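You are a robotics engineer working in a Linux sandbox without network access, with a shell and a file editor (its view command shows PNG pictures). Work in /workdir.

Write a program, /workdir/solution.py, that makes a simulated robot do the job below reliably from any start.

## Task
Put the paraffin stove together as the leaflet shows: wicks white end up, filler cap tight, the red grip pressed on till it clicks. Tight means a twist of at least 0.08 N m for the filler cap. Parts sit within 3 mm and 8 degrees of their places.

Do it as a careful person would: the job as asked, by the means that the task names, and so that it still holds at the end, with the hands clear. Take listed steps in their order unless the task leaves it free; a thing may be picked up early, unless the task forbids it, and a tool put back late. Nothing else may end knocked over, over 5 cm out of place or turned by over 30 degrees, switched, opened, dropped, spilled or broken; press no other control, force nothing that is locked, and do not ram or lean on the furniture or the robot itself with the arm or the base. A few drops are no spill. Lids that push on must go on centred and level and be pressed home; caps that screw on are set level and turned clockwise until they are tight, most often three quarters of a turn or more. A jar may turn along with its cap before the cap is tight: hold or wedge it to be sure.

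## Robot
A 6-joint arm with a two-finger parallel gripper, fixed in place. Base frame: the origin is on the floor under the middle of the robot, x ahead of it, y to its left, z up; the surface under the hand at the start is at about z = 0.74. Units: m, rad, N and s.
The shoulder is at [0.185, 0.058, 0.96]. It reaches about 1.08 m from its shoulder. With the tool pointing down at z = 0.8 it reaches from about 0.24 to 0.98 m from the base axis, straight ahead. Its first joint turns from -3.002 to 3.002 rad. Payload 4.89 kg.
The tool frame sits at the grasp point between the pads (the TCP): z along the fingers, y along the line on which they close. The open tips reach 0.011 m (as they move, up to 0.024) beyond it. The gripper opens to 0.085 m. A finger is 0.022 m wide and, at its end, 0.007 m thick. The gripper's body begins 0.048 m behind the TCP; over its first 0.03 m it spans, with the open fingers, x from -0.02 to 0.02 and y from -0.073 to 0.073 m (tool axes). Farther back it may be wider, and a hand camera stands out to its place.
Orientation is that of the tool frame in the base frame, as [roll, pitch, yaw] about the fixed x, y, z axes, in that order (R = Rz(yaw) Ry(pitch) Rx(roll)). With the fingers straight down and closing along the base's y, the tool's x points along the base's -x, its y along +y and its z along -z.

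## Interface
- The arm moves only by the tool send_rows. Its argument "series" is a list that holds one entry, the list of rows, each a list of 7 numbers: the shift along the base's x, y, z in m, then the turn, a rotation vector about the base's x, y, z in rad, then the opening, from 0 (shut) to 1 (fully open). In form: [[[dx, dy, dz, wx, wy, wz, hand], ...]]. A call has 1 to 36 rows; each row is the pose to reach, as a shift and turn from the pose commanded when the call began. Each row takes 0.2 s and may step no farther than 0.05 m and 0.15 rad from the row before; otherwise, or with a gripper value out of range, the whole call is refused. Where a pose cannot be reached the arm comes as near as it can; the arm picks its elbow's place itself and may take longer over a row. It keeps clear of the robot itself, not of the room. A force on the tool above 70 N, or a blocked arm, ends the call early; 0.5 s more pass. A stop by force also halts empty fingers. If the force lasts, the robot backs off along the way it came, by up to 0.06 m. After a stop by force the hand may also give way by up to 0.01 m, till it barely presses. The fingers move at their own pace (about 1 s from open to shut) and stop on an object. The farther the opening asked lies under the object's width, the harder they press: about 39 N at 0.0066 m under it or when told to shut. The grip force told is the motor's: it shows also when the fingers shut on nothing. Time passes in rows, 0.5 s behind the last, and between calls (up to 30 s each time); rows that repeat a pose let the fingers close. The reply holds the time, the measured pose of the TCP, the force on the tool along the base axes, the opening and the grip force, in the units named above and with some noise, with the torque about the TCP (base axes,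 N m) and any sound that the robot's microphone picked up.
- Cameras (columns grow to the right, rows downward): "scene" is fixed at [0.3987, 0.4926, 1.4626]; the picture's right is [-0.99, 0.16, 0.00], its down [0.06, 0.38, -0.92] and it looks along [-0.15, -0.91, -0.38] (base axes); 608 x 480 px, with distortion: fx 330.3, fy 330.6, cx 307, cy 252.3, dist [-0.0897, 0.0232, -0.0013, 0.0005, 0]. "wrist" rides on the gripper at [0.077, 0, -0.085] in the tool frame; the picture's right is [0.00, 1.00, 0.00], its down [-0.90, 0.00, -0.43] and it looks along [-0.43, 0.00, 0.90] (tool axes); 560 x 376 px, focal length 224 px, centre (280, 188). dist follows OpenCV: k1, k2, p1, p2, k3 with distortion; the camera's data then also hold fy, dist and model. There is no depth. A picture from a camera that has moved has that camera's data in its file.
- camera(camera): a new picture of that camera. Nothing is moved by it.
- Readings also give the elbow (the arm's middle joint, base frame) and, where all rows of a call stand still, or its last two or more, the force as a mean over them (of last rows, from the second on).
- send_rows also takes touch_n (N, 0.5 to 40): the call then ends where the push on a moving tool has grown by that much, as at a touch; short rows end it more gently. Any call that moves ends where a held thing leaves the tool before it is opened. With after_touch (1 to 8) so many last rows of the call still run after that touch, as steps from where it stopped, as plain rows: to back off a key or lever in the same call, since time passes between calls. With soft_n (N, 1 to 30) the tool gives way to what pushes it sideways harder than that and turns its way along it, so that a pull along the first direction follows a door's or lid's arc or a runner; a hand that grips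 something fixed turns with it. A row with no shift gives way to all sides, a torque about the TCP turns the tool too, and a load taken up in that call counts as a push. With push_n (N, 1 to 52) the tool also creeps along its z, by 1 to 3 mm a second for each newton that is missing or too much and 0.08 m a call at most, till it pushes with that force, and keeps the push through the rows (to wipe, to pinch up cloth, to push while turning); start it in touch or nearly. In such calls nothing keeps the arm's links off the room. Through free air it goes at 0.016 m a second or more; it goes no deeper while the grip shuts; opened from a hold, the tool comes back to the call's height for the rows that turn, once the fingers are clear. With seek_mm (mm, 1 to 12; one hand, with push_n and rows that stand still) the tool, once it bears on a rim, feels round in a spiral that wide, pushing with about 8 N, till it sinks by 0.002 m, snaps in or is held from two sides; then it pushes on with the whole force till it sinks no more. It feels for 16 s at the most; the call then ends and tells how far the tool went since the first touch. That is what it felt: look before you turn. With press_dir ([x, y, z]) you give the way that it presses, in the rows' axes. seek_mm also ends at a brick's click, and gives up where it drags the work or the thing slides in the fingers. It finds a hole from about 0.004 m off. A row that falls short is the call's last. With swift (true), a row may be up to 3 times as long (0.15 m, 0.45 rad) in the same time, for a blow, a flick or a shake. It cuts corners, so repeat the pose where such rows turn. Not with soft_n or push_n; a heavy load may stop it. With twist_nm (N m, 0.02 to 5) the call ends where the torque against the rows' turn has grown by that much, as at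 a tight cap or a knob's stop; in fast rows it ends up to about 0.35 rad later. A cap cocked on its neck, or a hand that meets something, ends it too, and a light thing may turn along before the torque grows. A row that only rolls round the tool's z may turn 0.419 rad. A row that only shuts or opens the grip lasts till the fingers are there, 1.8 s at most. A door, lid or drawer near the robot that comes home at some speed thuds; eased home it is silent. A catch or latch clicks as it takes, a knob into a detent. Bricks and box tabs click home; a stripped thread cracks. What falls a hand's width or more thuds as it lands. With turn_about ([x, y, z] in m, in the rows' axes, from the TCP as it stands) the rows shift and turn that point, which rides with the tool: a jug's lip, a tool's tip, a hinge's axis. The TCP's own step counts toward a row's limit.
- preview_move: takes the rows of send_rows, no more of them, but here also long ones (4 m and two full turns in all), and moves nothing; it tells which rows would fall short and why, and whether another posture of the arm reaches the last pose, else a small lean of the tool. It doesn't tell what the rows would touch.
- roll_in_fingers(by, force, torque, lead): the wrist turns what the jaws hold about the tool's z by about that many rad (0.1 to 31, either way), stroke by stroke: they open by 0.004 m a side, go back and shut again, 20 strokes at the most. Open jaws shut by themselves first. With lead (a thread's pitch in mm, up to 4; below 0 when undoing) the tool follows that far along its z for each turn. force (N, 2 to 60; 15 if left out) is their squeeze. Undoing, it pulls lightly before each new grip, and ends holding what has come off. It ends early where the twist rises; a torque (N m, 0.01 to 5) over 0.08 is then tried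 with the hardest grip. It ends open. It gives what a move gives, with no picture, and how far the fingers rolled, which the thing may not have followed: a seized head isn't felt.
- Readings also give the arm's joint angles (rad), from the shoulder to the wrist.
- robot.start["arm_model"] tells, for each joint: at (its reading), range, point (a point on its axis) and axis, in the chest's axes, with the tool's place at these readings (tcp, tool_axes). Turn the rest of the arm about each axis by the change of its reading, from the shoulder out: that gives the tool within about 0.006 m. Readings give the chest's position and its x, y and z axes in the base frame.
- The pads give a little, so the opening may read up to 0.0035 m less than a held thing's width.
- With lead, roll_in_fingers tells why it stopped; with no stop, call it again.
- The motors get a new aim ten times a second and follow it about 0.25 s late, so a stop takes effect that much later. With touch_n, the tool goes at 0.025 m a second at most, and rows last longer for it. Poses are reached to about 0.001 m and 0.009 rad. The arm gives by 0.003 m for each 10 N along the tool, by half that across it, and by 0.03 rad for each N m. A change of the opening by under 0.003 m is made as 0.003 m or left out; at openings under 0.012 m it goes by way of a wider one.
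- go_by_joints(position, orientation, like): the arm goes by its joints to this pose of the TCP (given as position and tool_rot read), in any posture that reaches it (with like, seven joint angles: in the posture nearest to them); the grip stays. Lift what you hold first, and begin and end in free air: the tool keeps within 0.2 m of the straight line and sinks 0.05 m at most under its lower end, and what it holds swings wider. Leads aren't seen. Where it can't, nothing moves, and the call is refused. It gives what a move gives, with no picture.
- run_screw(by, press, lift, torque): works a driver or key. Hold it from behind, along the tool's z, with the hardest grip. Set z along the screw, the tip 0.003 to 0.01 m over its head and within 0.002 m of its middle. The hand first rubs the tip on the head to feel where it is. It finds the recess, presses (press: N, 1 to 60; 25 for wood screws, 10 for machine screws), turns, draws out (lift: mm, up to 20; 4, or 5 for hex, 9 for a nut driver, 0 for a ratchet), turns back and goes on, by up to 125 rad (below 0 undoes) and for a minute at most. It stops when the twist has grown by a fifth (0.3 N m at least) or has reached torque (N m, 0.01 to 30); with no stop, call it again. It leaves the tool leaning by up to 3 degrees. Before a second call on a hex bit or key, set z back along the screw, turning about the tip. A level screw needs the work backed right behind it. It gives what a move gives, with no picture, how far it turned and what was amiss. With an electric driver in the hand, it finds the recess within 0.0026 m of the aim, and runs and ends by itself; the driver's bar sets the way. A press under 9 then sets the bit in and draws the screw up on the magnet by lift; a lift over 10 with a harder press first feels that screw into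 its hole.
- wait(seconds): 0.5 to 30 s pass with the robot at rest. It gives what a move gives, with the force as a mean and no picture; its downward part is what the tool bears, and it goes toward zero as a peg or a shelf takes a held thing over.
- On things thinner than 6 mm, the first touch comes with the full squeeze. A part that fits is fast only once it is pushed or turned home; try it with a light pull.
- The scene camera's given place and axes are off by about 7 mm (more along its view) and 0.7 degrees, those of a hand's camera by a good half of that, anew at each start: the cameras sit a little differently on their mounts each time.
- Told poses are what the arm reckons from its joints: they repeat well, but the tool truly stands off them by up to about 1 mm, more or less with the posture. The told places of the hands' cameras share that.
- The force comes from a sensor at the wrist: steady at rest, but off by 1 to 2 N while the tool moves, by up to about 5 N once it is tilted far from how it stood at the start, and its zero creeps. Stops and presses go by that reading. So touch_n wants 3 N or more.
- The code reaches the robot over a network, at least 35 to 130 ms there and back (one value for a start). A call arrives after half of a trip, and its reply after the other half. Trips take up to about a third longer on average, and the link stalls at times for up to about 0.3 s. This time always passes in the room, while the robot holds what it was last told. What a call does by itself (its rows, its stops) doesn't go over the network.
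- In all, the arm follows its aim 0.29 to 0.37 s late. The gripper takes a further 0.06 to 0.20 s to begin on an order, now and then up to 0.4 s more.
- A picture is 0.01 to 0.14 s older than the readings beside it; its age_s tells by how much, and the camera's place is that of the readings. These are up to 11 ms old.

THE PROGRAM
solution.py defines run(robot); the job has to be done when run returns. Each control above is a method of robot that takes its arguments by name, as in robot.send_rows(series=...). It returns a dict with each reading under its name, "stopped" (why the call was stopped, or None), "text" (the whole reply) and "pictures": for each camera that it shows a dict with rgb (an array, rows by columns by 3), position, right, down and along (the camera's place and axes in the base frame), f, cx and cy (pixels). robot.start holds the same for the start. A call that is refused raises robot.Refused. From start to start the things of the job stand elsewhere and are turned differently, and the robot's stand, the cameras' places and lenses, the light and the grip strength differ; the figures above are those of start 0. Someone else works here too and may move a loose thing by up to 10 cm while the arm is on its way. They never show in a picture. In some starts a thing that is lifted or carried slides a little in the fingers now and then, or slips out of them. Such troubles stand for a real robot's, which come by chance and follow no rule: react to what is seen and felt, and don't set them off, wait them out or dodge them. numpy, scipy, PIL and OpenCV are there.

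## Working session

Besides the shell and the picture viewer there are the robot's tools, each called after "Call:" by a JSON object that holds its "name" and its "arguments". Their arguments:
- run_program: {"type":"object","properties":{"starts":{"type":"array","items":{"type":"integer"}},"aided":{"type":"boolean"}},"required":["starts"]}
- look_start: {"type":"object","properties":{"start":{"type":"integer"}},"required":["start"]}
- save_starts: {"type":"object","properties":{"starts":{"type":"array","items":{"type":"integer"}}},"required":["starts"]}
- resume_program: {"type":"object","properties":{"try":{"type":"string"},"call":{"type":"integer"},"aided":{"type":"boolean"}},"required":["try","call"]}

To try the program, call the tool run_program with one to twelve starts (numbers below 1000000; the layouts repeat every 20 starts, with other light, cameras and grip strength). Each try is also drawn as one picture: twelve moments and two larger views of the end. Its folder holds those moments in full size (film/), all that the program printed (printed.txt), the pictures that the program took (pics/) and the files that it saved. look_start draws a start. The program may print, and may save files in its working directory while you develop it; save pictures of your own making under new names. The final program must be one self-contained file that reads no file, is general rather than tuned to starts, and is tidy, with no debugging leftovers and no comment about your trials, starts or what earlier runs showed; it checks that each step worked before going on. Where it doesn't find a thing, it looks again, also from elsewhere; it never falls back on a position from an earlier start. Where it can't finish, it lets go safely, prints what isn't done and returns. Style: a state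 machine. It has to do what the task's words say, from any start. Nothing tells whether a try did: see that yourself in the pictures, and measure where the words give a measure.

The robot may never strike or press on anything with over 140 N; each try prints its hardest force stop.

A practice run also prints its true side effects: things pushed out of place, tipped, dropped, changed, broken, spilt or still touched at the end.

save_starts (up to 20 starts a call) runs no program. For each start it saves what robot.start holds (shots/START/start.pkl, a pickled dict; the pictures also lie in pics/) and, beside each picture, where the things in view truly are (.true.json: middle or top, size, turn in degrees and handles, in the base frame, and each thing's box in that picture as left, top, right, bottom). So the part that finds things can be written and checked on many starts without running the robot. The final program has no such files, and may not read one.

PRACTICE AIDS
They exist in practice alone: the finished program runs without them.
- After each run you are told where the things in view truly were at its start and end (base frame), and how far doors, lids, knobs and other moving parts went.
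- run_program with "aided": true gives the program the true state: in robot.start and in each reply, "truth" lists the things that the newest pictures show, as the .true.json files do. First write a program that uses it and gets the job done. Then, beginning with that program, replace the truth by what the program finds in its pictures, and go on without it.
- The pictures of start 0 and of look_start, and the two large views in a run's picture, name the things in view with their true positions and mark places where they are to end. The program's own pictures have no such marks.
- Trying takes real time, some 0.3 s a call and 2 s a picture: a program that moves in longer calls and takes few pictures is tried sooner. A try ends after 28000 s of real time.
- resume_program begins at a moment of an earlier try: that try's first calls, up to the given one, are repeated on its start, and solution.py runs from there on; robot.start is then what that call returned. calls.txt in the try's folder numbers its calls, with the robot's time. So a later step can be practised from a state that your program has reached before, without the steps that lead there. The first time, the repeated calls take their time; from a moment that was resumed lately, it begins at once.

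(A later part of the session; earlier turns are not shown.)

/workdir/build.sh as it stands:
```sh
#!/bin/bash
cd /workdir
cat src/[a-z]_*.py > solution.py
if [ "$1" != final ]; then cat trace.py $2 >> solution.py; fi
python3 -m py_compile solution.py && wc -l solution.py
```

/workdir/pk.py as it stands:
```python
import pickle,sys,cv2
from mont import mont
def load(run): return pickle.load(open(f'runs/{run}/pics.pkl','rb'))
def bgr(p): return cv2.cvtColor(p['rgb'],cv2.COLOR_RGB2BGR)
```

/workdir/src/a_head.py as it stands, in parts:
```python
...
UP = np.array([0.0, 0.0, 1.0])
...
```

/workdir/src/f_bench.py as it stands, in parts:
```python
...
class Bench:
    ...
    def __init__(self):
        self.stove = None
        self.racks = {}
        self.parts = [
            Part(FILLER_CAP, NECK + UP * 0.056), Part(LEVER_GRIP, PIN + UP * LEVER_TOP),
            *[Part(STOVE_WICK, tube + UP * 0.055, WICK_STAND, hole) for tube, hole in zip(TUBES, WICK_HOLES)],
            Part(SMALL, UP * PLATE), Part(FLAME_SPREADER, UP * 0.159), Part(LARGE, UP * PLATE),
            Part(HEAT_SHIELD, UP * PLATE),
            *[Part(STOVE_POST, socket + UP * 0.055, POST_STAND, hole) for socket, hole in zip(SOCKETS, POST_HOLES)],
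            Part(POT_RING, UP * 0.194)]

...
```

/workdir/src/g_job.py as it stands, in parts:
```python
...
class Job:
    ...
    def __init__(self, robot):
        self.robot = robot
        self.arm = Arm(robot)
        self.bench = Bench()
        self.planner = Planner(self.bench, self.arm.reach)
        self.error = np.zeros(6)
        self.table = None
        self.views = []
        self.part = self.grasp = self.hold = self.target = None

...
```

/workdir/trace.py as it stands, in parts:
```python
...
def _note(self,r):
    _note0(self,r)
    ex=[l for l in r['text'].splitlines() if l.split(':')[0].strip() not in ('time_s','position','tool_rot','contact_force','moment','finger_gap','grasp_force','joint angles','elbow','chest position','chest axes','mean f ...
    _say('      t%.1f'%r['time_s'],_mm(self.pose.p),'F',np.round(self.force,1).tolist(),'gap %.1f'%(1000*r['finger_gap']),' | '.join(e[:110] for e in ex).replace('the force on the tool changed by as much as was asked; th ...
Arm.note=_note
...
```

```bash
cd /workdir && cat dev.py && ls runs runs/008_start1 && sed -n 1,140p runs/008_start1/trace.txt | cut -c1-200
```

```text
import glob,pickle,json,time
for f in sorted(glob.glob('/workdir/src/[a-z]_*.py')): exec(compile(open(f).read(),f,'exec'))
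from pk import *
np.set_printoptions(precision=4,suppress=True,linewidth=200)
TB=yawed(-np.pi/4)
def overlay(view,items,scale=3,box=None,mask=False,gain=1.0,others=()):
    im=cv2.resize(np.clip(view.picture['rgb'][...,::-1]*float(gain),0,255).astype(np.uint8),None,fx=scale,fy=scale,interpolation=cv2.INTER_CUBIC)
    allp=[]
    if mask:
        m=cv2.resize(view.free,None,fx=scale,fy=scale,interpolation=cv2.INTER_NEAREST)<.5
        im[m]=im[m]*.8+np.array([40,0,40])
    for sh,po in items:
        e=in_sight(sh,po,view,others)
        px=view.project(po(e[:,:3]));allp.append(view.project(po(sh.edges[:,:3])))
        for q in px: cv2.circle(im,tuple(np.round(((q+.5)*scale-.5)*4).astype(int).tolist()),4,(255,0,255),-1,cv2.LINE_AA,2)
    if box:
        a=np.vstack(allp);c=((a.min(0)+a.max(0))/2+.5)*scale
        im=cv2.getRectSubPix(im,(box,box),(float(round(c[0]))+.5,float(round(c[1]))+.5))
    return im
def views_of(run,err=np.zeros(6)):
    out=[]
    for p in load(run):
        if 'tool' in p: t=Pose(*p['tool']);g=p['gap']
        else:
            t=told_pose(p)@MOUNT1.inv();g=p.get('gap',0.085)
        out.append(View(p,err,t,g))
    return out
_st=pickle.load(open('/workdir/shots/1/start.pkl','rb'))
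MOUNT1=Pose(_st['position'],Rotation.from_euler('xyz',_st['tool_rot']).as_matrix()).inv()@told_pose(_st['pictures']['wrist'])
def truth(s):
    T={}
    for c in ('scene','wrist'):
        for t in json.load(open(f'/workdir/shots/{s}/pics/000_{c}.true.json'))['things']:
            T.setdefault(t['name'],{})[tuple(t['centre'])]=t
    return {k:list(v.values()) for k,v in T.items()}
def stove_truth(s):
    W=np.mean([t['centre'] for t in truth(s)['stove wick']],0)
    return Pose(at_height(W+TB@[.14,-.25,0],.74),yawed(.75*np.pi))
CAL1=np.array([-0.0034,0.005,-0.0007,0.0065,0.0041,-0.0019])
def measure(name,obs,make,x0,shape=None,spans=(2,1.5,1.2,1.0),sig=None):
    """obs: list of (view,pose); make(x)->edges"""
    x=np.array(x0,float);sig=np.ones(len(x))*.01 if sig is None else np.array(sig)
    for span in spans:
        pairs=[];n=0
        for v,po in obs:
            e=make(x);keep=v.sees(po(e[:,:3]))&(((po.inv()(v.camera.p)-e[:,:3])*e[:,6:9]).sum(1)>=0)
            if shape is not None: keep&=~shape.hides(po.inv()(v.camera.p),e[:,:3],-.0012)
            if not keep.any(): continue
            ok,pl,no=v.edges_near(po(e[:,:3]),e[:,3:6]@po.R.T,e[:,9:],span)
            pairs.append((v,po,ok&keep,pl,no));n+=keep.sum()
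        def res(y):
            e=make(y);return np.concatenate([((v.project(po(e[:,:3]))-pl)*no).sum(1)[ok] for v,po,ok,pl,no in pairs]+[(y-x0)/sig])
        r=least_squares(res,x,loss='cauchy',f_scale=.4,x_scale=.001,diff_step=None);x=r.x
    print(f'{name:14s}',np.round(x*1000,2),'med %.2f'%np.median(abs(r.fun)),'sup %.2f'%((abs(r.fun)<.6).sum()/n),n)
    return x
def circ(r,z,at=(0,0),change=PLAIN,n=48,facing=0):
    a=np.arange(n)*TAU/n
    return edge_rows(at_height(at,z)+r*radial(a),radial(a+np.pi/2),change,facing)
def dsc(r,z0,z1,at=(0,0),change=PLAIN,n=48): return np.vstack([circ(r,z0,at,change,n,1),circ(r,z1,at,change,n,-1)])
def seg(a,b,change=PLAIN,n=12,facing=0):
    a=np.array(a,float);b=np.array(b,float);s=(np.arange(n)+.5)[:,None]/n
    return edge_rows(a+(b-a)*s,np.tile(unit(b-a),(n,1)),change,facing)
def blk(x0,x1,y,z0,z1,change=PLAIN,n=12):
    c=[(x1,y),(x0,y),(x0,-y),(x1,-y),(x1,y)]
    return np.vstack([seg((*c[i],z),(*c[i+1],z),change,n,f) for i in range(4) for z,f in ((z0,1),(z1,-1))])
def calibrated(s):
    V=views_of(f'007_start{s}');S=stove_truth(s)
    f=Fit(STOVE,S,V,[.01,.01,0,0,0,.03],play=[.005]*3+[.008]*3,spans=(10,8,6,4,3,2,1.5,1.5))
    for v in V: v.correct(f.change)
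    return V,f
runs:
002_start1
003_start1
004_start1
005_start1
006_start1
007_start10
007_start19
007_start4
007_start5
007_start6
007_start7
008_start1

runs/008_start1:
calls.txt
film
film.png
log.pkl
pics
printed.txt
solution.py
trace.txt
find_stove 
      t4.0 [433.3 -482.3 1069.6] F [0.2, 1.6, -0.3] gap 0.0 joints allow a turn about the tool's z of: [3.142, -2.793]
   pic 0
     search stove ('sup 0.93', '[485.7 -511.5 739.3]', '135')
calibrate 
      t8.5 [485.5 -511.1 929.4] F [-0.2, 0.7, -0.2] gap 0.0 joints allow a turn about the tool's z of: [1.396, -4.538]
   pic 1
      t14.2 [485.4 -511.2 929.6] F [0.3, 0.3, 0.3] gap 0.0 joints allow a turn about the tool's z of: [4.189, -1.745]
      t16.7 [485.4 -511.3 929.7] F [-0.2, 0.9, -0.6] gap 0.0 joints allow a turn about the tool's z of: [5.236, -0.873]
   pic 2
      t21.0 [485.8 -511.1 929.6] F [0.1, 0.3, 0.0] gap 0.0 joints allow a turn about the tool's z of: [3.316, -2.618]
   pic 3
      t22.4 [486.3 -511.4 878.1] F [-0.1, 0.9, 0.2] gap 0.0 joints allow a turn about the tool's z of: [3.316, -2.618]
      t25.4 [486.1 -511.3 860.0] F [0.4, 0.2, 0.9] gap 0.0 joints allow a turn about the tool's z of: [3.316, -2.618] | stopped in row 12: the force on the tool changed by as much as was asked; the co
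      t29.0 [662.9 -221.5 1069.7] F [-0.4, 0.0, -0.5] gap 0.0 joints allow a turn about the tool's z of: [2.793, -3.142]
   pic 4
      t34.0 [180.4 -701.5 1070.1] F [-0.1, 0.4, 0.3] gap 0.0 joints allow a turn about the tool's z of: [3.84, -2.269]
   pic 5
     fit STOVE sup 0.86 3798 [-0.1 -2.8 0.0 0.0 0.0 2.7] [-3.4 5.1 -0.2 7.6 4.1 -2.4]
survey 
     search wick rack ('sup 0.69', '[563.0 -238.4 739.9]', '45')
     search post rack ('sup 0.87', '[736.8 -185.3 739.9]', '135')
     search heat shield ('sup 0.82', '[388.6 -771.7 739.9]', '0')
     search large sleeve ('sup 0.77', '[236.8 -881.3 739.9]', '0')
     search small sleeve ('sup 0.83', '[307.6 -641.3 739.9]', '0')
     search pot ring ('sup 0.98', '[688.2 -340.5 739.9]', '48')
     search flame spreader ('sup 0.90', '[181.7 -713.7 739.9]', '0')
     search filler cap ('sup 0.93', '[368.7 -366.5 739.9]', '0')
     search red grip ('sup 1.00', '[245.5 -586.6 739.9]', '0')
approach filler cap#0
      t47.0 [368.8 -366.8 803.8] F [0.2, 0.7, 0.2] gap 49.1 joints allow a turn about the tool's z of: [3.316, -2.618]
   pic 6
     fit CAP sup 0.89 37 [0.1 -0.7 0.0 0.0 0.0 0.0] 
     colour 1.00
take filler cap#0
      t48.3 [368.7 -366.9 786.9] F [-0.3, 0.3, 0.4] gap 49.1 joints allow a turn about the tool's z of: [3.316, -2.618]
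      t50.0 [368.6 -366.7 767.2] F [0.3, 0.7, 0.3] gap 49.1 joints allow a turn about the tool's z of: [3.316, -2.618]
      t51.6 [368.5 -367.0 767.3] F [0.3, 0.3, 0.5] gap 33.5 joints allow a turn about the tool's z of: [3.316, -2.618]
carry filler cap#0
      t53.0 [368.9 -367.0 781.7] F [0.0, 1.1, -0.6] gap 33.5 joints allow a turn about the tool's z of: [3.316, -2.618]
      t57.4 [449.5 -646.2 854.6] F [0.0, 0.3, 0.2] gap 33.5 joints allow a turn about the tool's z of: [3.142, -2.793]
aim filler cap#0
   pic 7
     fit CAP sup 0.52 21 [0.3 0.4 -0.6 -1.4 1.7 -0.1] 
     fit STOVE sup 0.89 238 [0.3 0.2 0.0 0.0 0.0 0.8] 
      t58.6 [449.5 -646.2 854.5] F [0.3, 0.4, -0.2] gap 33.5 joints allow a turn about the tool's z of: [3.142, -2.793]
      t59.8 [450.5 -647.5 854.1] F [-0.2, 0.9, -0.7] gap 33.5 joints allow a turn about the tool's z of: [3.142, -2.793]
      t60.9 [450.5 -647.5 854.1] F [-0.1, 0.9, -0.5] gap 33.5 joints allow a turn about the tool's z of: [3.142, -2.793]
   above seat 31.4 off [0.4 -0.8] tilt 0.006
insert filler cap#0
      t63.8 [450.4 -647.2 827.6] F [0.2, 0.6, 0.7] gap 33.5 joints allow a turn about the tool's z of: [3.142, -2.793] | stopped in row 11: the force on the tool changed by as much as was asked; the c
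   above seat 4.9 off [0.3 -0.5] tilt 0.006
tighten filler cap#0
      t95.9 [449.4 -645.4 825.3] F [-0.1, 0.5, -0.4] gap 50.3 fingers rolled: 7.994 | strokes: 4
      t133.6 [449.0 -645.0 824.0] F [0.2, 0.3, 0.1] gap 49.9 fingers rolled: 4.555 | strokes: 4 | stopped: the twist at the wrist rose to the torque asked for
release filler cap#0
      t135.3 [449.1 -645.0 856.0] F [-0.2, 0.5, -0.8] gap 49.9 joints allow a turn about the tool's z of: [2.967, -2.967]
check filler cap#0
   pic 8
     fit CAP sup 0.97 37 [-0.4 1.1 2.1 -0.8 -0.1 -0.0] 
     colour 1.00
approach red grip#1
      t139.0 [245.3 -586.7 813.0] F [0.4, 1.1, 0.0] gap 37.8 joints allow a turn about the tool's z of: [3.142, -2.793]
   pic 9
     fit GRIP sup 0.94 34 [0.0 0.2 0.0 0.0 0.0 0.0] 
     colour 1.00
take red grip#1
      t140.3 [245.2 -586.6 795.9] F [-0.4, 1.1, 0.2] gap 37.8 joints allow a turn about the tool's z of: [3.142, -2.793]
      t142.4 [245.0 -586.4 770.3] F [-0.2, 0.6, 0.4] gap 37.8 joints allow a turn about the tool's z of: [3.142, -2.793]
      t144.0 [245.0 -586.4 770.3] F [-0.1, 0.6, 0.2] gap 21.8 joints allow a turn about the tool's z of: [3.142, -2.793]
carry red grip#1
      t145.3 [245.0 -586.2 785.4] F [-0.1, 0.6, -1.2] gap 21.8 joints allow a turn about the tool's z of: [3.142, -2.793]
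      t149.1 [390.2 -418.2 874.0] F [-0.2, 0.3, 0.0] gap 21.8 joints allow a turn about the tool's z of: [3.316, -2.618]
aim red grip#1
   pic 10
     fit GRIP sup 0.93 15 [-0.4 0.0 0.5 -0.6 -4.4 -0.0] 
     fit STOVE sup 0.62 71 [-0.3 0.0 0.0 0.0 0.0 0.3] 
      t150.4 [389.1 -419.0 873.5] F [0.2, 1.0, -0.1] gap 21.8 joints allow a turn about the tool's z of: [3.316, -2.618]
      t151.6 [389.1 -418.9 873.5] F [0.1, 0.7, -0.4] gap 21.8 joints allow a turn about the tool's z of: [3.316, -2.618]
   above seat 35.2 off [-0.2 -0.4] tilt 0.007
insert red grip#1
      t155.2 [389.6 -419.0 839.5] F [0.3, 0.0, 1.2] gap 21.8 joints allow a turn about the tool's z of: [3.316, -2.618] | stopped in row 14: the force on the tool changed by as much as was asked; the 
   above seat 1.2 off [0.3 -0.6] tilt 0.008
release red grip#1
      t156.3 [389.6 -419.0 839.5] F [0.3, 0.3, -0.0] gap 29.6 joints allow a turn about the tool's z of: [3.316, -2.618]
      t158.3 [389.7 -418.2 877.2] F [0.1, 0.8, -0.3] gap 29.6 joints allow a turn about the tool's z of: [3.316, -2.618]
press red grip#1
      t159.4 [389.7 -418.3 872.9] F [-0.1, 0.6, -0.3] gap 0.0 joints allow a turn about the tool's z of: [3.316, -2.618]
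      t160.4 [389.7 -418.3 873.0] F [-0.1, 0.7, -0.1] gap 0.0 joints allow a turn about the tool's z of: [3.316, -2.618]
      t164.2 [390.0 -418.0 856.3] F [0.4, 1.2, 1.4] gap 0.0 joints allow a turn about the tool's z of: [3.316, -2.618] | heard: snap | stopped in row 16: the force on the tool changed by as much as wa
      t166.0 [390.0 -418.2 885.6] F [0.1, 0.6, -0.6] gap 0.0 joints allow a turn about the tool's z of: [3.316, -2.618]
check red grip#1
   pic 11
     fit GRIP sup 0.59 27 [0.1 -0.2 0.6 0.4 -0.2 0.0] 
     colour 1.00
approach wick#2
      t170.2 [543.3 -282.7 846.7] F [0.7, 0.7, 0.1] gap 22.6 joints allow a turn about the tool's z of: [4.014, -1.92]
   pic 12
     fit WICK sup 0.80 44 [0.1 -0.1 0.0 0.0 0.0 0.0] 
     colour 1.00
take wick#2
      t171.4 [543.6 -283.0 829.5] F [0.1, 0.2, 0.1] gap 22.6 joints allow a turn about the tool's z of: [4.014, -1.92]
      t173.4 [543.4 -282.7 807.5] F [-0.2, 0.2, -0.1] gap 22.6 joints allow a turn about the tool's z of: [4.014, -1.92]
      t174.7 [543.1 -282.2 808.1] F [-0.8, 2.0, 1.3] gap 10.5 joints allow a turn about the tool's z of: [4.014, -1.92]
carry wick#2
      t176.9 [543.1 -282.4 847.3] F [0.4, 0.4, -0.4] gap 10.5 joints allow a turn about the tool's z of: [4.014, -1.92]
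      t180.9 [444.1 -497.5 925.4] F [0.3, -0.2, -0.1] gap 10.1 joints allow a turn about the tool's z of: [3.316, -2.618]
aim wick#2
   pic 13
     fit WICK sup 0.95 37 [-0.7 -0.3 -2.0 1.8 0.1 0.0] 
     fit STOVE sup 0.95 484 [-0.0 -0.2 0.0 0.0 0.0 1.3] 
      t182.2 [443.3 -496.0 925.4] F [0.4, 0.1, -0.2] gap 10.1 joints allow a turn about the tool's z of: [3.316, -2.618]
   above seat 64.4 off [-0.2 0.3] tilt 0.005
insert wick#2
      t187.7 [443.5 -496.6 862.8] F [-0.1, 1.0, 0.4] gap 10.1 joints allow a turn about the tool's z of: [3.316, -2.618] | stopped in row 24: the force on the tool changed by as much as was asked; the
   above seat 1.8 off [0.0 -0.3] tilt 0.005
release wick#2
      t188.9 [443.5 -496.6 862.8] F [-0.1, 0.8, 0.2] gap 18.7 joints allow a turn about the tool's z of: [3.316, -2.618]
      t190.8 [443.5 -496.2 896.8] F [0.0, 0.4, -0.8] gap 18.7 joints allow a turn about the tool's z of: [3.316, -2.618]
check wick#2
   pic 14
     fit WICK sup 0.92 36 [0.2 -0.1 0.4 0.7 2.0 -0.0] 
     colour 1.00
approach wick#3
      t195.1 [564.7 -261.2 847.4] F [-0.6, 1.1, 0.2] gap 22.6 joints allow a turn about the tool's z of: [4.014, -2.094]
   pic 15
     fit WICK sup 0.84 44 [0.3 0.0 0.0 0.0 0.0 0.0] 
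     colour 1.00
take wick#3
      t196.3 [564.7 -261.2 830.1] F [0.0, 0.6, 0.4] gap 22.6 joints allow a turn about the tool's z of: [4.014, -2.094]
      t198.3 [564.9 -261.1 808.3] F [0.4, 0.1, -0.4] gap 22.6 joints allow a turn about the tool's z of: [4.014, -2.094]
      t199.6 [564.8 -260.8 808.2] F [-0.0, 1.0, -0.3] gap 10.5 joints allow a turn about the tool's z of: [4.014, -2.094]
carry wick#3
      t201.8 [564.5 -260.8 848.2] F [0.2, 0.4, -1.1] gap 10.5 joints allow a turn about the tool's z of: [4.014, -2.094]
      t206.2 [443.6 -532.0 926.2] F [-0.1, 0.7, 0.5] gap 10.5 joints allow a turn about the tool's z of: [3.142, -2.967]
aim wick#3
   pic 16
     fit WICK sup 0.63 38 [-0.3 -0.4 -0.8 5.0 10.0 -0.0] 
     fit STOVE sup 0.95 555 [0.2 -0.1 0.0 0.0 0.0 0.3] 
      t207.4 [445.1 -531.0 926.3] F [-0.4, 0.5, 0.0] gap 10.5 joints allow a turn about the tool's z of: [3.142, -2.967]
```

```bash
cd /workdir && python3 - <<'E'
import re
s=open('trace.py').read()
s=s.replace("'chest axes','mean force')]","'chest axes','mean force') and not l.startswith('joints allow')]")
s=s.replace("' | '.join(e[:110] for e in ex).replace('the force on the tool changed by as much as was asked; the commanded pose now lies on the row','TOUCH'))","' | '.join(('TOUCH' if 'as much as was asked' in e else e[:160]) for e in ex))")
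open('trace.py','w').write(s)
s=open('src/f_bench.py').read()
s=s.replace("NECK + UP * 0.056","NECK + UP * 0.057").replace("POT_RING, UP * 0.194","POT_RING, UP * 0.195")
open('src/f_bench.py','w').write(s)
s=open('src/g_job.py').read()
s=s.replace("self.hold = self.target = None","self.hold = self.spin = self.target = None")
open('src/g_job.py','w').write(s)
E
./build.sh
```

```text
1202 solution.py
```

Call:
{"name": "run_program", "arguments": {"starts": [20,22,23,24,25,26]}}

```text
start 20: the program ran to its end; ended at 433 s after 184 calls; force stops 0; side effects: none; picture: runs/009_start20/film.png
truly, at the start (base frame, m): stove wick middle [0.641, -0.182, 0.77], turned -135.0 degrees; stove wick middle [0.62, -0.203, 0.77], turned -135.0 degrees; stove wick middle [0.599, -0.224, 0.77], turned -135.0 degrees; stove wick middle [0.578, -0.245, 0.77], turned -135.0 degrees; stove wick middle [0.617, -0.158, 0.77], turned -135.0 degrees; stove wick middle [0.596, -0.179, 0.77], turned -135.0 degrees; stove wick middle [0.575, -0.2, 0.77], turned -135.0 degrees; stove wick middle [0.554, -0.221, 0.77], turned -135.0 degrees; small pierced sleeve middle [0.319, -0.607, 0.777], turned -149.0 degrees; large pierced sleeve middle [0.229, -0.849, 0.78], turned -41.0 degrees; heat shield middle [0.425, -0.765, 0.789], turned -137.0 degrees; flame spreader middle [0.149, -0.75, 0.753], turned 137.0 degrees; stove post middle [0.745, -0.123, 0.816], turned -135.0 degrees; stove post middle [0.771, -0.148, 0.816], turned -135.0 degrees; stove post middle [0.796, -0.174, 0.816], turned -135.0 degrees; pot ring middle [0.762, -0.353, 0.75], turned -124.0 degrees
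truly, at the end (base frame, m): stove wick middle [0.537, -0.519, 0.824], turned -165.0 degrees; stove wick middle [0.502, -0.519, 0.824], turned 165.0 degrees; stove wick middle [0.478, -0.494, 0.824], turned 151.0 degrees; stove wick middle [0.478, -0.46, 0.824], turned 165.0 degrees; stove wick middle [0.561, -0.495, 0.824], turned 150.0 degrees; small pierced sleeve middle [0.52, -0.478, 0.867], turned -134.0 degrees; large pierced sleeve middle [0.253, -0.891, 0.78], turned -42.0 degrees; heat shield middle [0.425, -0.765, 0.789], turned -137.0 degrees; flame spreader middle [0.52, -0.478, 0.911], turned -178.0 degrees; stove post middle [0.745, -0.123, 0.816], turned -135.0 degrees; stove post middle [0.771, -0.148, 0.816], turned -135.0 degrees; stove post middle [0.796, -0.174, 0.816], turned -135.0 degrees; pot ring middle [0.762, -0.353, 0.75], turned -124.0 degrees; filler cap middle [0.484, -0.609, 0.805], turned 113.0 degrees; lever grip middle [0.424, -0.382, 0.82], turned -103.0 degrees
carry: stopped in row 7: the held thing left the tool; the commanded pose is now the measured one

start 22: the program ran to its end; ended at 214 s after 78 calls; force stops 0; side effects: none; picture: runs/009_start22/film.png
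truly, at the start (base frame, m): stove wick middle [0.677, -0.147, 0.77], turned -135.0 degrees; stove wick middle [0.655, -0.168, 0.77], turned -135.0 degrees; stove wick middle [0.634, -0.189, 0.77], turned -135.0 degrees; stove wick middle [0.613, -0.21, 0.77], turned -135.0 degrees; stove wick middle [0.653, -0.122, 0.77], turned -135.0 degrees; stove wick middle [0.631, -0.144, 0.77], turned -135.0 degrees; stove wick middle [0.61, -0.165, 0.77], turned -135.0 degrees; stove wick middle [0.589, -0.186, 0.77], turned -135.0 degrees; small pierced sleeve middle [0.34, -0.528, 0.777], turned -132.0 degrees; large pierced sleeve middle [0.182, -0.78, 0.78], turned 96.0 degrees; heat shield middle [0.46, -0.743, 0.789], turned -132.0 degrees; flame spreader middle [0.314, -0.656, 0.753], turned 123.0 degrees; stove post middle [0.781, -0.088, 0.816], turned -135.0 degrees; stove post middle [0.806, -0.113, 0.816], turned -135.0 degrees; stove post middle [0.832, -0.139, 0.816], turned -135.0 degrees; pot ring middle [0.811, -0.344, 0.75], turned -130.0 degrees
truly, at the end (base frame, m): stove wick middle [0.677, -0.147, 0.77], turned -135.0 degrees; stove wick middle [0.655, -0.168, 0.77], turned -150.0 degrees; stove wick middle [0.653, -0.122, 0.77], turned -135.0 degrees; stove wick middle [0.631, -0.144, 0.77], turned -135.0 degrees; stove wick middle [0.61, -0.165, 0.77], turned -135.0 degrees; stove wick middle [0.589, -0.186, 0.77], turned -135.0 degrees; small pierced sleeve middle [0.34, -0.528, 0.777], turned -132.0 degrees; large pierced sleeve middle [0.182, -0.78, 0.78], turned 96.0 degrees; heat shield middle [0.46, -0.743, 0.789], turned -132.0 degrees; flame spreader middle [0.314, -0.656, 0.753], turned 123.0 degrees; pot ring middle [0.811,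 -0.344, 0.75], turned -130.0 degrees; filler cap middle [0.52, -0.574, 0.805], turned 11.0 degrees; lever grip middle [0.46, -0.346, 0.82], turned -97.0 degrees; stove tank middle [0.54, -0.439, 0.788], turned -135.0 degrees
carry: the wick didn't come up freely

start 23: the program ran to its end; ended at 572 s after 259 calls; force stops 0; side effects: ps leg1 is still touched; picture: runs/009_start23/film.png
truly, at the start (base frame, m): stove wick middle [0.747, -0.076, 0.77], turned -135.0 degrees; stove wick middle [0.726, -0.097, 0.77], turned -135.0 degrees; stove wick middle [0.705, -0.118, 0.77], turned -135.0 degrees; stove wick middle [0.684, -0.139, 0.77], turned -135.0 degrees; stove wick middle [0.723, -0.052, 0.77], turned -135.0 degrees; stove wick middle [0.702, -0.073, 0.77], turned -135.0 degrees; stove wick middle [0.681, -0.094, 0.77], turned -135.0 degrees; stove wick middle [0.66, -0.115, 0.77], turned -135.0 degrees; small pierced sleeve middle [0.411, -0.475, 0.777], turned -126.0 degrees; large pierced sleeve middle [0.29, -0.73, 0.78], turned -100.0 degrees; heat shield middle [0.484, -0.611, 0.789], turned 47.0 degrees; flame spreader middle [0.289, -0.503, 0.753], turned 46.0 degrees; stove post middle [0.851, -0.017, 0.816], turned -135.0 degrees; stove post middle [0.877, -0.042, 0.816], turned -135.0 degrees; stove post middle [0.902, -0.068, 0.816], turned -135.0 degrees; pot ring middle [0.874, -0.233, 0.75], turned -142.0 degrees
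truly, at the end (base frame, m): stove wick middle [0.643, -0.413, 0.824], turned -165.0 degrees; stove wick middle [0.609, -0.33, 0.824], turned -180.0 degrees; small pierced sleeve middle [0.625, -0.372, 0.867], turned -96.0 degrees; large pierced sleeve middle [0.626, -0.371, 0.87], turned -58.0 degrees; heat shield middle [0.626, -0.371, 0.879], turned 61.0 degrees; flame spreader middle [0.626, -0.372, 0.911], turned 75.0 degrees; stove post middle [0.652, -0.275, 0.893], turned 135.0 degrees; stove post middle [0.698, -0.444, 0.871], turned -165.0 degrees; pot ring middle [0.874, -0.233, 0.75], turned -142.0 degrees; filler cap middle [0.59, -0.504, 0.805], turned 18.0 degrees; lever grip middle [0.53, -0.276, 0.82], turned -132.0 degrees; stove tank middle [0.61, -0.368, 0.788], turned -135.0 degrees; stove leaflet middle [0.785, -0.652, 0.873], turned -126.0 degrees
insert: the post stopped 0.0249 m above its seat

start 24: the program ran to its end; ended at 614 s after 287 calls; force stops 0; side effects: ps leg0 is still touched; picture: runs/009_start24/film.png
truly, at the start (base frame, m): stove wick middle [0.677, -0.076, 0.77], turned -135.0 degrees; stove wick middle [0.655, -0.097, 0.77], turned -135.0 degrees; stove wick middle [0.634, -0.118, 0.77], turned -135.0 degrees; stove wick middle [0.613, -0.139, 0.77], turned -135.0 degrees; stove wick middle [0.653, -0.052, 0.77], turned -135.0 degrees; stove wick middle [0.631, -0.073, 0.77], turned -135.0 degrees; stove wick middle [0.61, -0.094, 0.77], turned -135.0 degrees; stove wick middle [0.589, -0.115, 0.77], turned -135.0 degrees; small pierced sleeve middle [0.375, -0.482, 0.777], turned -142.0 degrees; large pierced sleeve middle [0.316, -0.738, 0.78], turned -139.0 degrees; heat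 shield middle [0.462, -0.635, 0.789], turned -134.0 degrees; flame spreader middle [0.238, -0.456, 0.753], turned -77.0 degrees; stove post middle [0.781, -0.017, 0.816], turned -135.0 degrees; stove post middle [0.806, -0.042, 0.816], turned -135.0 degrees; stove post middle [0.832, -0.068, 0.816], turned -135.0 degrees; pot ring middle [0.84, -0.28, 0.75], turned -135.0 degrees
truly, at the end (base frame, m): stove wick middle [0.597, -0.388, 0.824], turned 150.0 degrees; small pierced sleeve middle [0.555, -0.371, 0.867], turned -111.0 degrees; large pierced sleeve middle [0.555, -0.371, 0.87], turned -109.0 degrees; heat shield middle [0.556, -0.371, 0.879], turned -118.0 degrees; flame spreader middle [0.556, -0.371, 0.911], turned -33.0 degrees; stove post middle [0.458, -0.396, 0.893], turned -120.0 degrees; stove post middle [0.582, -0.272, 0.871], turned 135.0 degrees; stove post middle [0.628, -0.444, 0.871], turned -165.0 degrees; pot ring middle [0.84, -0.28, 0.75], turned -135.0 degrees; filler cap middle [0.52, -0.503, 0.805], turned -82.0 degrees; lever grip middle [0.46, -0.275, 0.82], turned 2.0 degrees; stove tank middle [0.54, -0.368, 0.788], turned -135.0 degrees
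approach: the large sleeve is not where it was
approach: the large sleeve is not where it was
insert: the post stopped 0.0287 m above its seat

start 25: the program ran to its end; ended at 288 s after 111 calls; force stops 0; side effects: none; picture: runs/009_start25/film.png
truly, at the start (base frame, m): stove wick middle [0.712, -0.323, 0.77], turned -135.0 degrees; stove wick middle [0.691, -0.344, 0.77], turned -135.0 degrees; stove wick middle [0.67, -0.366, 0.77], turned -135.0 degrees; stove wick middle [0.648, -0.387, 0.77], turned -135.0 degrees; stove wick middle [0.688, -0.299, 0.77], turned -135.0 degrees; stove wick middle [0.667, -0.32, 0.77], turned -135.0 degrees; stove wick middle [0.646, -0.342, 0.77], turned -135.0 degrees; stove wick middle [0.624, -0.363, 0.77], turned -135.0 degrees; small pierced sleeve middle [0.414, -0.739, 0.777], turned -157.0 degrees; large pierced sleeve middle [0.318, -0.969, 0.78], turned 114.0 degrees; heat shield middle [0.488, -0.883, 0.789], turned -137.0 degrees; flame spreader middle [0.247, -0.825, 0.753], turned 125.0 degrees; stove post middle [0.816, -0.264, 0.816], turned -135.0 degrees; stove post middle [0.841, -0.29, 0.816], turned -135.0 degrees; stove post middle [0.867, -0.315, 0.816], turned -135.0 degrees; pot ring middle [0.836, -0.498, 0.75], turned -149.0 degrees
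truly, at the end (base frame, m): stove wick middle [0.607, -0.66, 0.825], turned -150.0 degrees; stove wick middle [0.573, -0.66, 0.824], turned 147.0 degrees; stove wick middle [0.549, -0.635, 0.824], turned 149.0 degrees; stove wick middle [0.549, -0.601, 0.824], turned 139.0 degrees; stove wick middle [0.688, -0.299, 0.77], turned -135.0 degrees; stove wick middle [0.667, -0.32, 0.77], turned -135.0 degrees; stove wick middle [0.646, -0.342, 0.77], turned -135.0 degrees; stove wick middle [0.596, -0.436, 0.746], turned 46.0 degrees; small pierced sleeve middle [0.414, -0.739, 0.777], turned -157.0 degrees; large pierced sleeve middle [0.318, -0.969, 0.78], turned 114.0 degrees; heat shield middle [0.488, -0.883, 0.789], turned -137.0 degrees; flame spreader middle [0.247, -0.825, 0.753], turned 125.0 degrees; stove post middle [0.816, -0.264, 0.816], turned -135.0 degrees; stove post middle [0.841, -0.29, 0.816], turned -135.0 degrees; stove post middle [0.867, -0.315, 0.816], turned -135.0 degrees; pot ring middle [0.836, -0.498, 0.75], turned -149.0 degrees
carry: stopped in row 10: the held thing left the tool; the commanded pose is now the measured one

start 26: the program ran to its end; ended at 64 s after 28 calls; force stops 0; side effects: ps cap is still touched; picture: runs/009_start26/film.png
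truly, at the start (base frame, m): stove wick middle [0.797, -0.168, 0.77], turned -135.0 degrees; stove wick middle [0.776, -0.189, 0.77], turned -135.0 degrees; stove wick middle [0.754, -0.21, 0.77], turned -135.0 degrees; stove wick middle [0.794, -0.122, 0.77], turned -135.0 degrees; stove wick middle [0.773, -0.144, 0.77], turned -135.0 degrees; stove wick middle [0.752, -0.165, 0.77], turned -135.0 degrees; stove wick middle [0.73, -0.186, 0.77], turned -135.0 degrees; small pierced sleeve middle [0.495, -0.527, 0.777], turned 40.0 degrees; large pierced sleeve middle [0.352, -0.781, 0.78], turned 46.0 degrees; heat shield middle [0.588, -0.692, 0.789], turned -138.0 degrees; flame spreader middle [0.352, -0.608, 0.753], turned 144.0 degrees; stove post middle [0.922, -0.088, 0.816], turned -135.0 degrees; stove post middle [0.947, -0.113, 0.816], turned -135.0 degrees; stove post middle [0.973, -0.139, 0.816], turned -135.0 degrees; pot ring middle [0.89, -0.265, 0.75], turned -128.0 degrees; filler cap middle [0.444, -0.454, 0.748], turned -20.0 degrees
truly, at the end (base frame, m): stove wick middle [0.794, -0.122, 0.77], turned -135.0 degrees; stove wick middle [0.773, -0.144, 0.77], turned -135.0 degrees; stove wick middle [0.752, -0.165, 0.77], turned -135.0 degrees; stove wick middle [0.73, -0.186, 0.77], turned -135.0 degrees; small pierced sleeve middle [0.495, -0.527, 0.777], turned 40.0 degrees; large pierced sleeve middle [0.352, -0.781, 0.78], turned 46.0 degrees; heat shield middle [0.588, -0.692, 0.789], turned -138.0 degrees; flame spreader middle [0.352, -0.608, 0.753], turned 144.0 degrees; stove post middle [0.922, -0.088, 0.816], turned -135.0 degrees; stove post middle [0.947, -0.113, 0.816], turned -135.0 degrees; stove post middle [0.973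, -0.139, 0.816], turned -135.0 degrees; pot ring middle [0.89, -0.265, 0.75], turned -128.0 degrees; filler cap middle [0.661, -0.575, 0.814], turned -19.0 degrees; lever grip middle [0.472, -0.64, 0.752], turned -33.0 degrees; stove tank middle [0.681, -0.439, 0.788], turned -135.0 degrees; stove leaflet middle [0.866, -0.701, 0.873], turned -135.0 degrees
insert: the filler cap stopped 0.0068 m above its seat
```

```bash
cd /workdir && for s in 20 22 25 26; do echo "=== $s"; tail -n 22 runs/009_start$s/trace.txt | cut -c1-220; done
```

```text
=== 20
   above seat -1.4 off [0.2 0.3] tilt 0.010
release flame spreader#11
      t417.3 [518.9 -475.8 933.7] F [-0.1, -0.2, 0.6] gap 22.8 
      t419.2 [518.9 -475.8 967.0] F [-0.2, -0.6, -0.3] gap 22.8 
check flame spreader#11
   pic 42
     fit SPREADER sup 0.81 70 [0.6 -0.3 -1.0 6.7 3.4 0.0] 
     colour 1.00
approach large sleeve#12
      t424.4 [284.9 -832.8 869.6] F [-0.1, 0.4, 1.1] gap 18.9 
   pic 43
     fit LARGE_SLEEVE sup 0.75 240 [-0.2 0.0 0.0 0.0 0.0 0.0] 
     colour 0.91
take large sleeve#12
      t425.7 [284.8 -832.7 853.0] F [0.4, 0.3, 1.4] gap 18.9 
      t428.0 [284.9 -832.9 822.7] F [1.2, -0.2, 1.5] gap 18.9 
      t429.6 [284.9 -832.9 822.6] F [0.9, -0.2, 1.4] gap 3.9 
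carry large sleeve#12
      t430.9 [284.9 -832.7 837.6] F [-0.1, -0.1, -1.6] gap 3.9 
      t432.9 [285.2 -833.1 1029.6] F [0.2, 0.7, -0.1] gap 0.0 heard: thud | stopped in row 7: the held thing left the tool; the commanded pose is now the measured one
  !! Trouble('stopped in row 7: the held thing left the tool; the commanded pose is now the measured one')
recover large sleeve#12
=== 22
   above seat -1.5 off [0.0 -0.4] tilt 0.019
release wick#3
      t200.5 [515.6 -460.2 862.5] F [0.6, -0.6, 0.3] gap 18.9 
      t202.3 [515.7 -460.1 892.4] F [0.8, -0.9, -0.4] gap 18.9 
check wick#3
   pic 17
     fit WICK sup 0.92 36 [-0.1 0.1 -0.6 -1.1 0.4 0.0] 
     colour 1.00
approach wick#4
      t206.8 [656.6 -166.7 846.3] F [0.5, -0.4, -0.1] gap 22.7 
   pic 18
     fit WICK sup 0.91 44 [0.6 0.2 0.0 0.0 0.0 0.0] 
     colour 1.00
take wick#4
      t207.9 [656.5 -166.4 829.6] F [0.3, 0.0, 0.4] gap 22.7 
      t208.9 [657.4 -166.1 829.7] F [0.2, -0.7, 0.4] gap 22.7 
      t210.7 [657.2 -166.9 807.8] F [0.7, -0.6, 0.0] gap 22.7 
      t212.0 [657.2 -166.9 807.9] F [0.5, -0.4, 0.2] gap 10.4 
carry wick#4
      t213.9 [657.3 -166.7 848.0] F [0.3, -0.3, 0.0] gap 0.0 stopped in row 7: the held thing left the tool; the commanded pose is now the measured one
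  !! Trouble("the wick didn't come up freely")
recover wick#4
=== 25
   above seat -0.5 off [-0.3 -1.1] tilt 0.003
release wick#5
      t271.8 [607.8 -659.1 862.8] F [-0.8, -0.9, 1.5] gap 18.7 
      t273.8 [608.3 -657.8 891.2] F [-0.7, -0.7, 0.3] gap 18.7 
check wick#5
   pic 23
     fit WICK sup 0.92 36 [-0.0 -0.4 -0.3 1.9 -1.1 0.0] 
     colour 1.00
approach wick#6
      t278.3 [624.8 -360.7 846.1] F [-0.8, -0.8, 0.4] gap 22.8 
   pic 24
     fit WICK sup 0.93 44 [0.3 -0.1 0.0 0.0 0.0 0.0] 
     colour 1.00
take wick#6
      t279.6 [625.1 -360.6 829.2] F [-0.2, -1.0, 1.2] gap 22.8 
      t281.5 [624.8 -360.5 807.0] F [-0.5, -0.8, 1.1] gap 22.8 
      t282.9 [625.2 -361.0 807.3] F [0.6, -1.6, 1.1] gap 10.1 
carry wick#6
      t285.1 [625.3 -360.6 847.3] F [-0.5, -0.4, -0.5] gap 10.1 
      t287.7 [629.8 -506.9 944.6] F [-0.6, -0.7, 0.7] gap 0.0 heard: thud | stopped in row 10: the held thing left the tool; the commanded pose is now the measured one
  !! Trouble('stopped in row 10: the held thing left the tool; the commanded pose is now the measured one')
recover wick#6
=== 26
   pic 6
     fit CAP sup 0.65 37 [-0.3 0.7 0.0 0.0 0.0 0.0] 
     colour 1.00
take filler cap#0
      t49.0 [442.9 -452.9 786.6] F [0.9, -0.1, 0.2] gap 49.2 
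      t50.8 [443.2 -453.1 766.9] F [-0.2, 0.5, 0.6] gap 49.2 
      t52.3 [443.2 -453.1 766.9] F [-0.2, 0.2, 0.5] gap 33.6 
carry filler cap#0
      t53.6 [443.1 -452.8 782.0] F [0.3, 0.2, -0.6] gap 33.6 
      t57.9 [659.9 -574.5 854.1] F [0.4, -0.1, -0.5] gap 33.6 
aim filler cap#0
   pic 7
     fit CAP sup 0.74 23 [0.5 -0.3 -1.2 1.0 -1.8 0.0] 
     fit STOVE sup 0.91 277 [-0.1 -0.1 0.0 0.0 0.0 0.3] 
      t59.2 [659.8 -574.5 854.3] F [0.0, -0.4, -0.2] gap 33.6 
      t60.3 [660.7 -573.7 854.0] F [0.5, -0.1, -0.8] gap 33.6 
      t61.5 [660.7 -574.9 853.9] F [0.0, 0.5, -0.6] gap 33.6 
   above seat 31.2 off [0.2 -0.5] tilt 0.002
insert filler cap#0
      t64.2 [660.4 -574.3 829.5] F [0.3, 0.8, -1.4] gap 33.6 TOUCH
  !! Trouble('the filler cap stopped 0.0068 m above its seat')
recover filler cap#0
```

```bash
cd /workdir && for s in 23 24; do echo "=== $s"; tail -n 34 runs/009_start$s/trace.txt | cut -c1-220; done; grep -n -B8 -A8 '!!' runs/009_start24/trace.txt | head -50 | cut -c1-200
```

```text
=== 23
check post#14
   pic 54
     fit POST sup 0.85 59 [-0.1 0.2 0.6 0.1 -0.1 -0.0] 
     colour 0.86
approach post#15
      t542.9 [875.0 -40.3 940.1] F [1.1, 0.8, -0.1] gap 34.0 
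   pic 55
     fit POST sup 0.68 88 [0.0 -0.4 0.0 0.0 0.0 0.0] 
     colour 0.83
take post#15
      t544.2 [874.1 -41.1 923.5] F [1.3, 2.0, -0.5] gap 34.0 
      t545.4 [875.5 -41.0 923.4] F [1.1, 0.7, 0.4] gap 34.0 
      t548.4 [875.2 -40.5 880.9] F [1.4, 0.2, 0.3] gap 34.0 
      t550.0 [875.3 -40.4 881.0] F [1.6, 0.4, 0.2] gap 17.3 
carry post#15
      t552.2 [875.3 -40.3 920.4] F [0.2, 0.7, -0.9] gap 17.3 
      t557.7 [650.9 -270.6 1090.5] F [0.5, 0.9, -0.3] gap 17.3 
aim post#15
   pic 56
     fit POST sup 0.69 105 [0.4 -0.6 -1.4 12.2 4.2 0.0] 
     fit STOVE sup 0.74 159 [-0.1 0.3 0.0 0.0 0.0 -0.4] 
      t559.0 [653.5 -271.7 1090.1] F [1.0, 0.4, -1.2] gap 17.3 
      t566.2 [653.9 -271.9 963.1] F [1.0, 0.5, -0.3] gap 17.3 
   pic 57
     fit POST sup 0.65 103 [0.1 -0.2 -1.5 1.1 5.5 -0.0] 
     fit STOVE sup 0.77 81 [-0.1 0.2 0.0 0.0 0.0 -0.2] 
      t567.6 [653.1 -272.5 962.9] F [1.6, 0.8, -0.1] gap 17.3 
      t568.8 [653.1 -272.5 962.8] F [1.4, 0.8, -0.4] gap 17.3 
      t569.9 [653.3 -273.7 962.7] F [0.9, 0.8, -0.1] gap 17.3 
   above seat 29.6 off [-0.1 -0.6] tilt 0.018
insert post#15
      t571.6 [652.9 -273.2 958.0] F [0.9, 0.9, 0.9] gap 17.3 TOUCH
  !! Trouble('the post stopped 0.0249 m above its seat')
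recover post#15
=== 24
   pic 60
     fit POST sup 0.69 98 [-0.2 0.5 1.9 1.0 0.6 -0.0] 
     colour 0.94
approach post#16
      t584.4 [780.6 -15.4 940.2] F [0.6, 0.3, 0.4] gap 34.0 
   pic 61
     fit POST sup 0.66 90 [-0.0 -0.2 0.0 0.0 0.0 0.0] 
     colour 1.00
take post#16
      t585.7 [780.3 -15.2 923.4] F [0.2, 0.4, 0.1] gap 34.0 
      t588.6 [780.6 -15.5 880.2] F [0.2, 0.1, 0.5] gap 34.0 
      t590.2 [780.6 -15.5 880.3] F [-0.0, 0.0, 0.4] gap 17.6 
carry post#16
      t592.4 [780.5 -15.2 919.9] F [0.0, 0.3, -0.5] gap 17.6 
      t598.2 [455.0 -396.1 1090.0] F [0.1, 0.2, -0.2] gap 17.6 
aim post#16
   pic 62
     fit POST sup 0.80 103 [0.3 0.6 -1.4 5.1 22.7 -0.0] 
     fit STOVE sup 0.64 160 [-0.1 0.0 0.0 0.0 0.0 -0.3] 
      t599.5 [454.9 -396.0 1089.7] F [0.0, -0.4, 0.0] gap 17.6 
      t600.6 [454.9 -396.0 1089.6] F [0.0, 0.2, -0.4] gap 17.6 
      t601.8 [455.7 -397.4 1089.3] F [0.3, 0.2, -0.4] gap 17.6 
      t602.9 [455.8 -396.6 1090.1] F [0.2, -0.2, -0.5] gap 17.6 
      t610.3 [455.6 -396.4 961.4] F [-0.2, 0.9, -0.3] gap 17.6 
   pic 63
     fit POST sup 0.71 103 [0.9 0.4 -1.8 3.0 2.6 -0.0] 
     fit STOVE sup 0.80 79 [-0.1 0.1 0.0 0.0 0.0 0.0] 
      t611.6 [455.6 -396.4 961.6] F [-0.4, 0.8, -0.7] gap 17.6 
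      t612.7 [456.9 -395.8 961.4] F [0.1, 0.1, -0.4] gap 17.6 
   above seat 29.3 off [0.1 0.3] tilt 0.009
insert post#16
      t614.0 [456.8 -395.9 960.8] F [0.0, 0.0, 0.5] gap 17.6 TOUCH
  !! Trouble('the post stopped 0.0287 m above its seat')
recover post#16
387-     fit SPREADER sup 0.81 70 [1.0 0.1 -0.6 -0.7 7.2 -0.0] 
388-     colour 0.99
389-approach large sleeve#12
390-      t435.9 [258.0 -751.3 868.2] F [0.1, 0.7, 0.6] gap 18.7 
391-   pic 43
392-     fit LARGE_SLEEVE sup 0.21 243 [1.0 -0.4 0.0 0.0 0.0 0.0] 
393-     colour 0.63
394-     search large sleeve ('sup 0.85', '[297.3 -678.1 739.3]', '0')
395:  !! Trouble('the large sleeve is not where it was')
396-recover large sleeve#12
397-      t437.2 [258.0 -751.2 868.2] F [0.2, 0.5, 0.6] gap 18.7 
398-      t438.9 [257.7 -751.6 898.0] F [0.3, -0.2, -0.7] gap 18.7 
399-approach large sleeve#12
400-      t440.9 [239.7 -693.6 868.3] F [-0.1, 0.3, 0.3] gap 18.7 
401-   pic 44
402-     fit LARGE_SLEEVE sup 0.36 244 [0.7 0.3 0.0 0.0 0.0 0.0] 
403-     colour 0.62
404-     search large sleeve ('sup 0.79', '[290.4 -656.6 739.3]', '0')
405:  !! Trouble('the large sleeve is not where it was')
406-recover large sleeve#12
407-      t442.2 [239.8 -693.6 868.5] F [-0.1, 0.4, -0.0] gap 18.7 
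408-      t444.0 [239.6 -693.8 898.8] F [0.1, -0.2, 0.3] gap 18.7 
409-approach large sleeve#12
410-      t445.8 [232.5 -672.0 868.5] F [-0.4, 0.3, 0.7] gap 18.7 
411-   pic 45
412-     fit LARGE_SLEEVE sup 0.85 246 [-0.3 0.0 0.0 0.0 0.0 0.0] 
413-     colour 0.96
--
569-   pic 63
570-     fit POST sup 0.71 103 [0.9 0.4 -1.8 3.0 2.6 -0.0] 
571-     fit STOVE sup 0.80 79 [-0.1 0.1 0.0 0.0 0.0 0.0] 
572-      t611.6 [455.6 -396.4 961.6] F [-0.4, 0.8, -0.7] gap 17.6 
573-      t612.7 [456.9 -395.8 961.4] F [0.1, 0.1, -0.4] gap 17.6 
574-   above seat 29.3 off [0.1 0.3] tilt 0.009
575-insert post#16
576-      t614.0 [456.8 -395.9 960.8] F [0.0, 0.0, 0.5] gap 17.6 TOUCH
577:  !! Trouble('the post stopped 0.0287 m above its seat')
578-recover post#16
```

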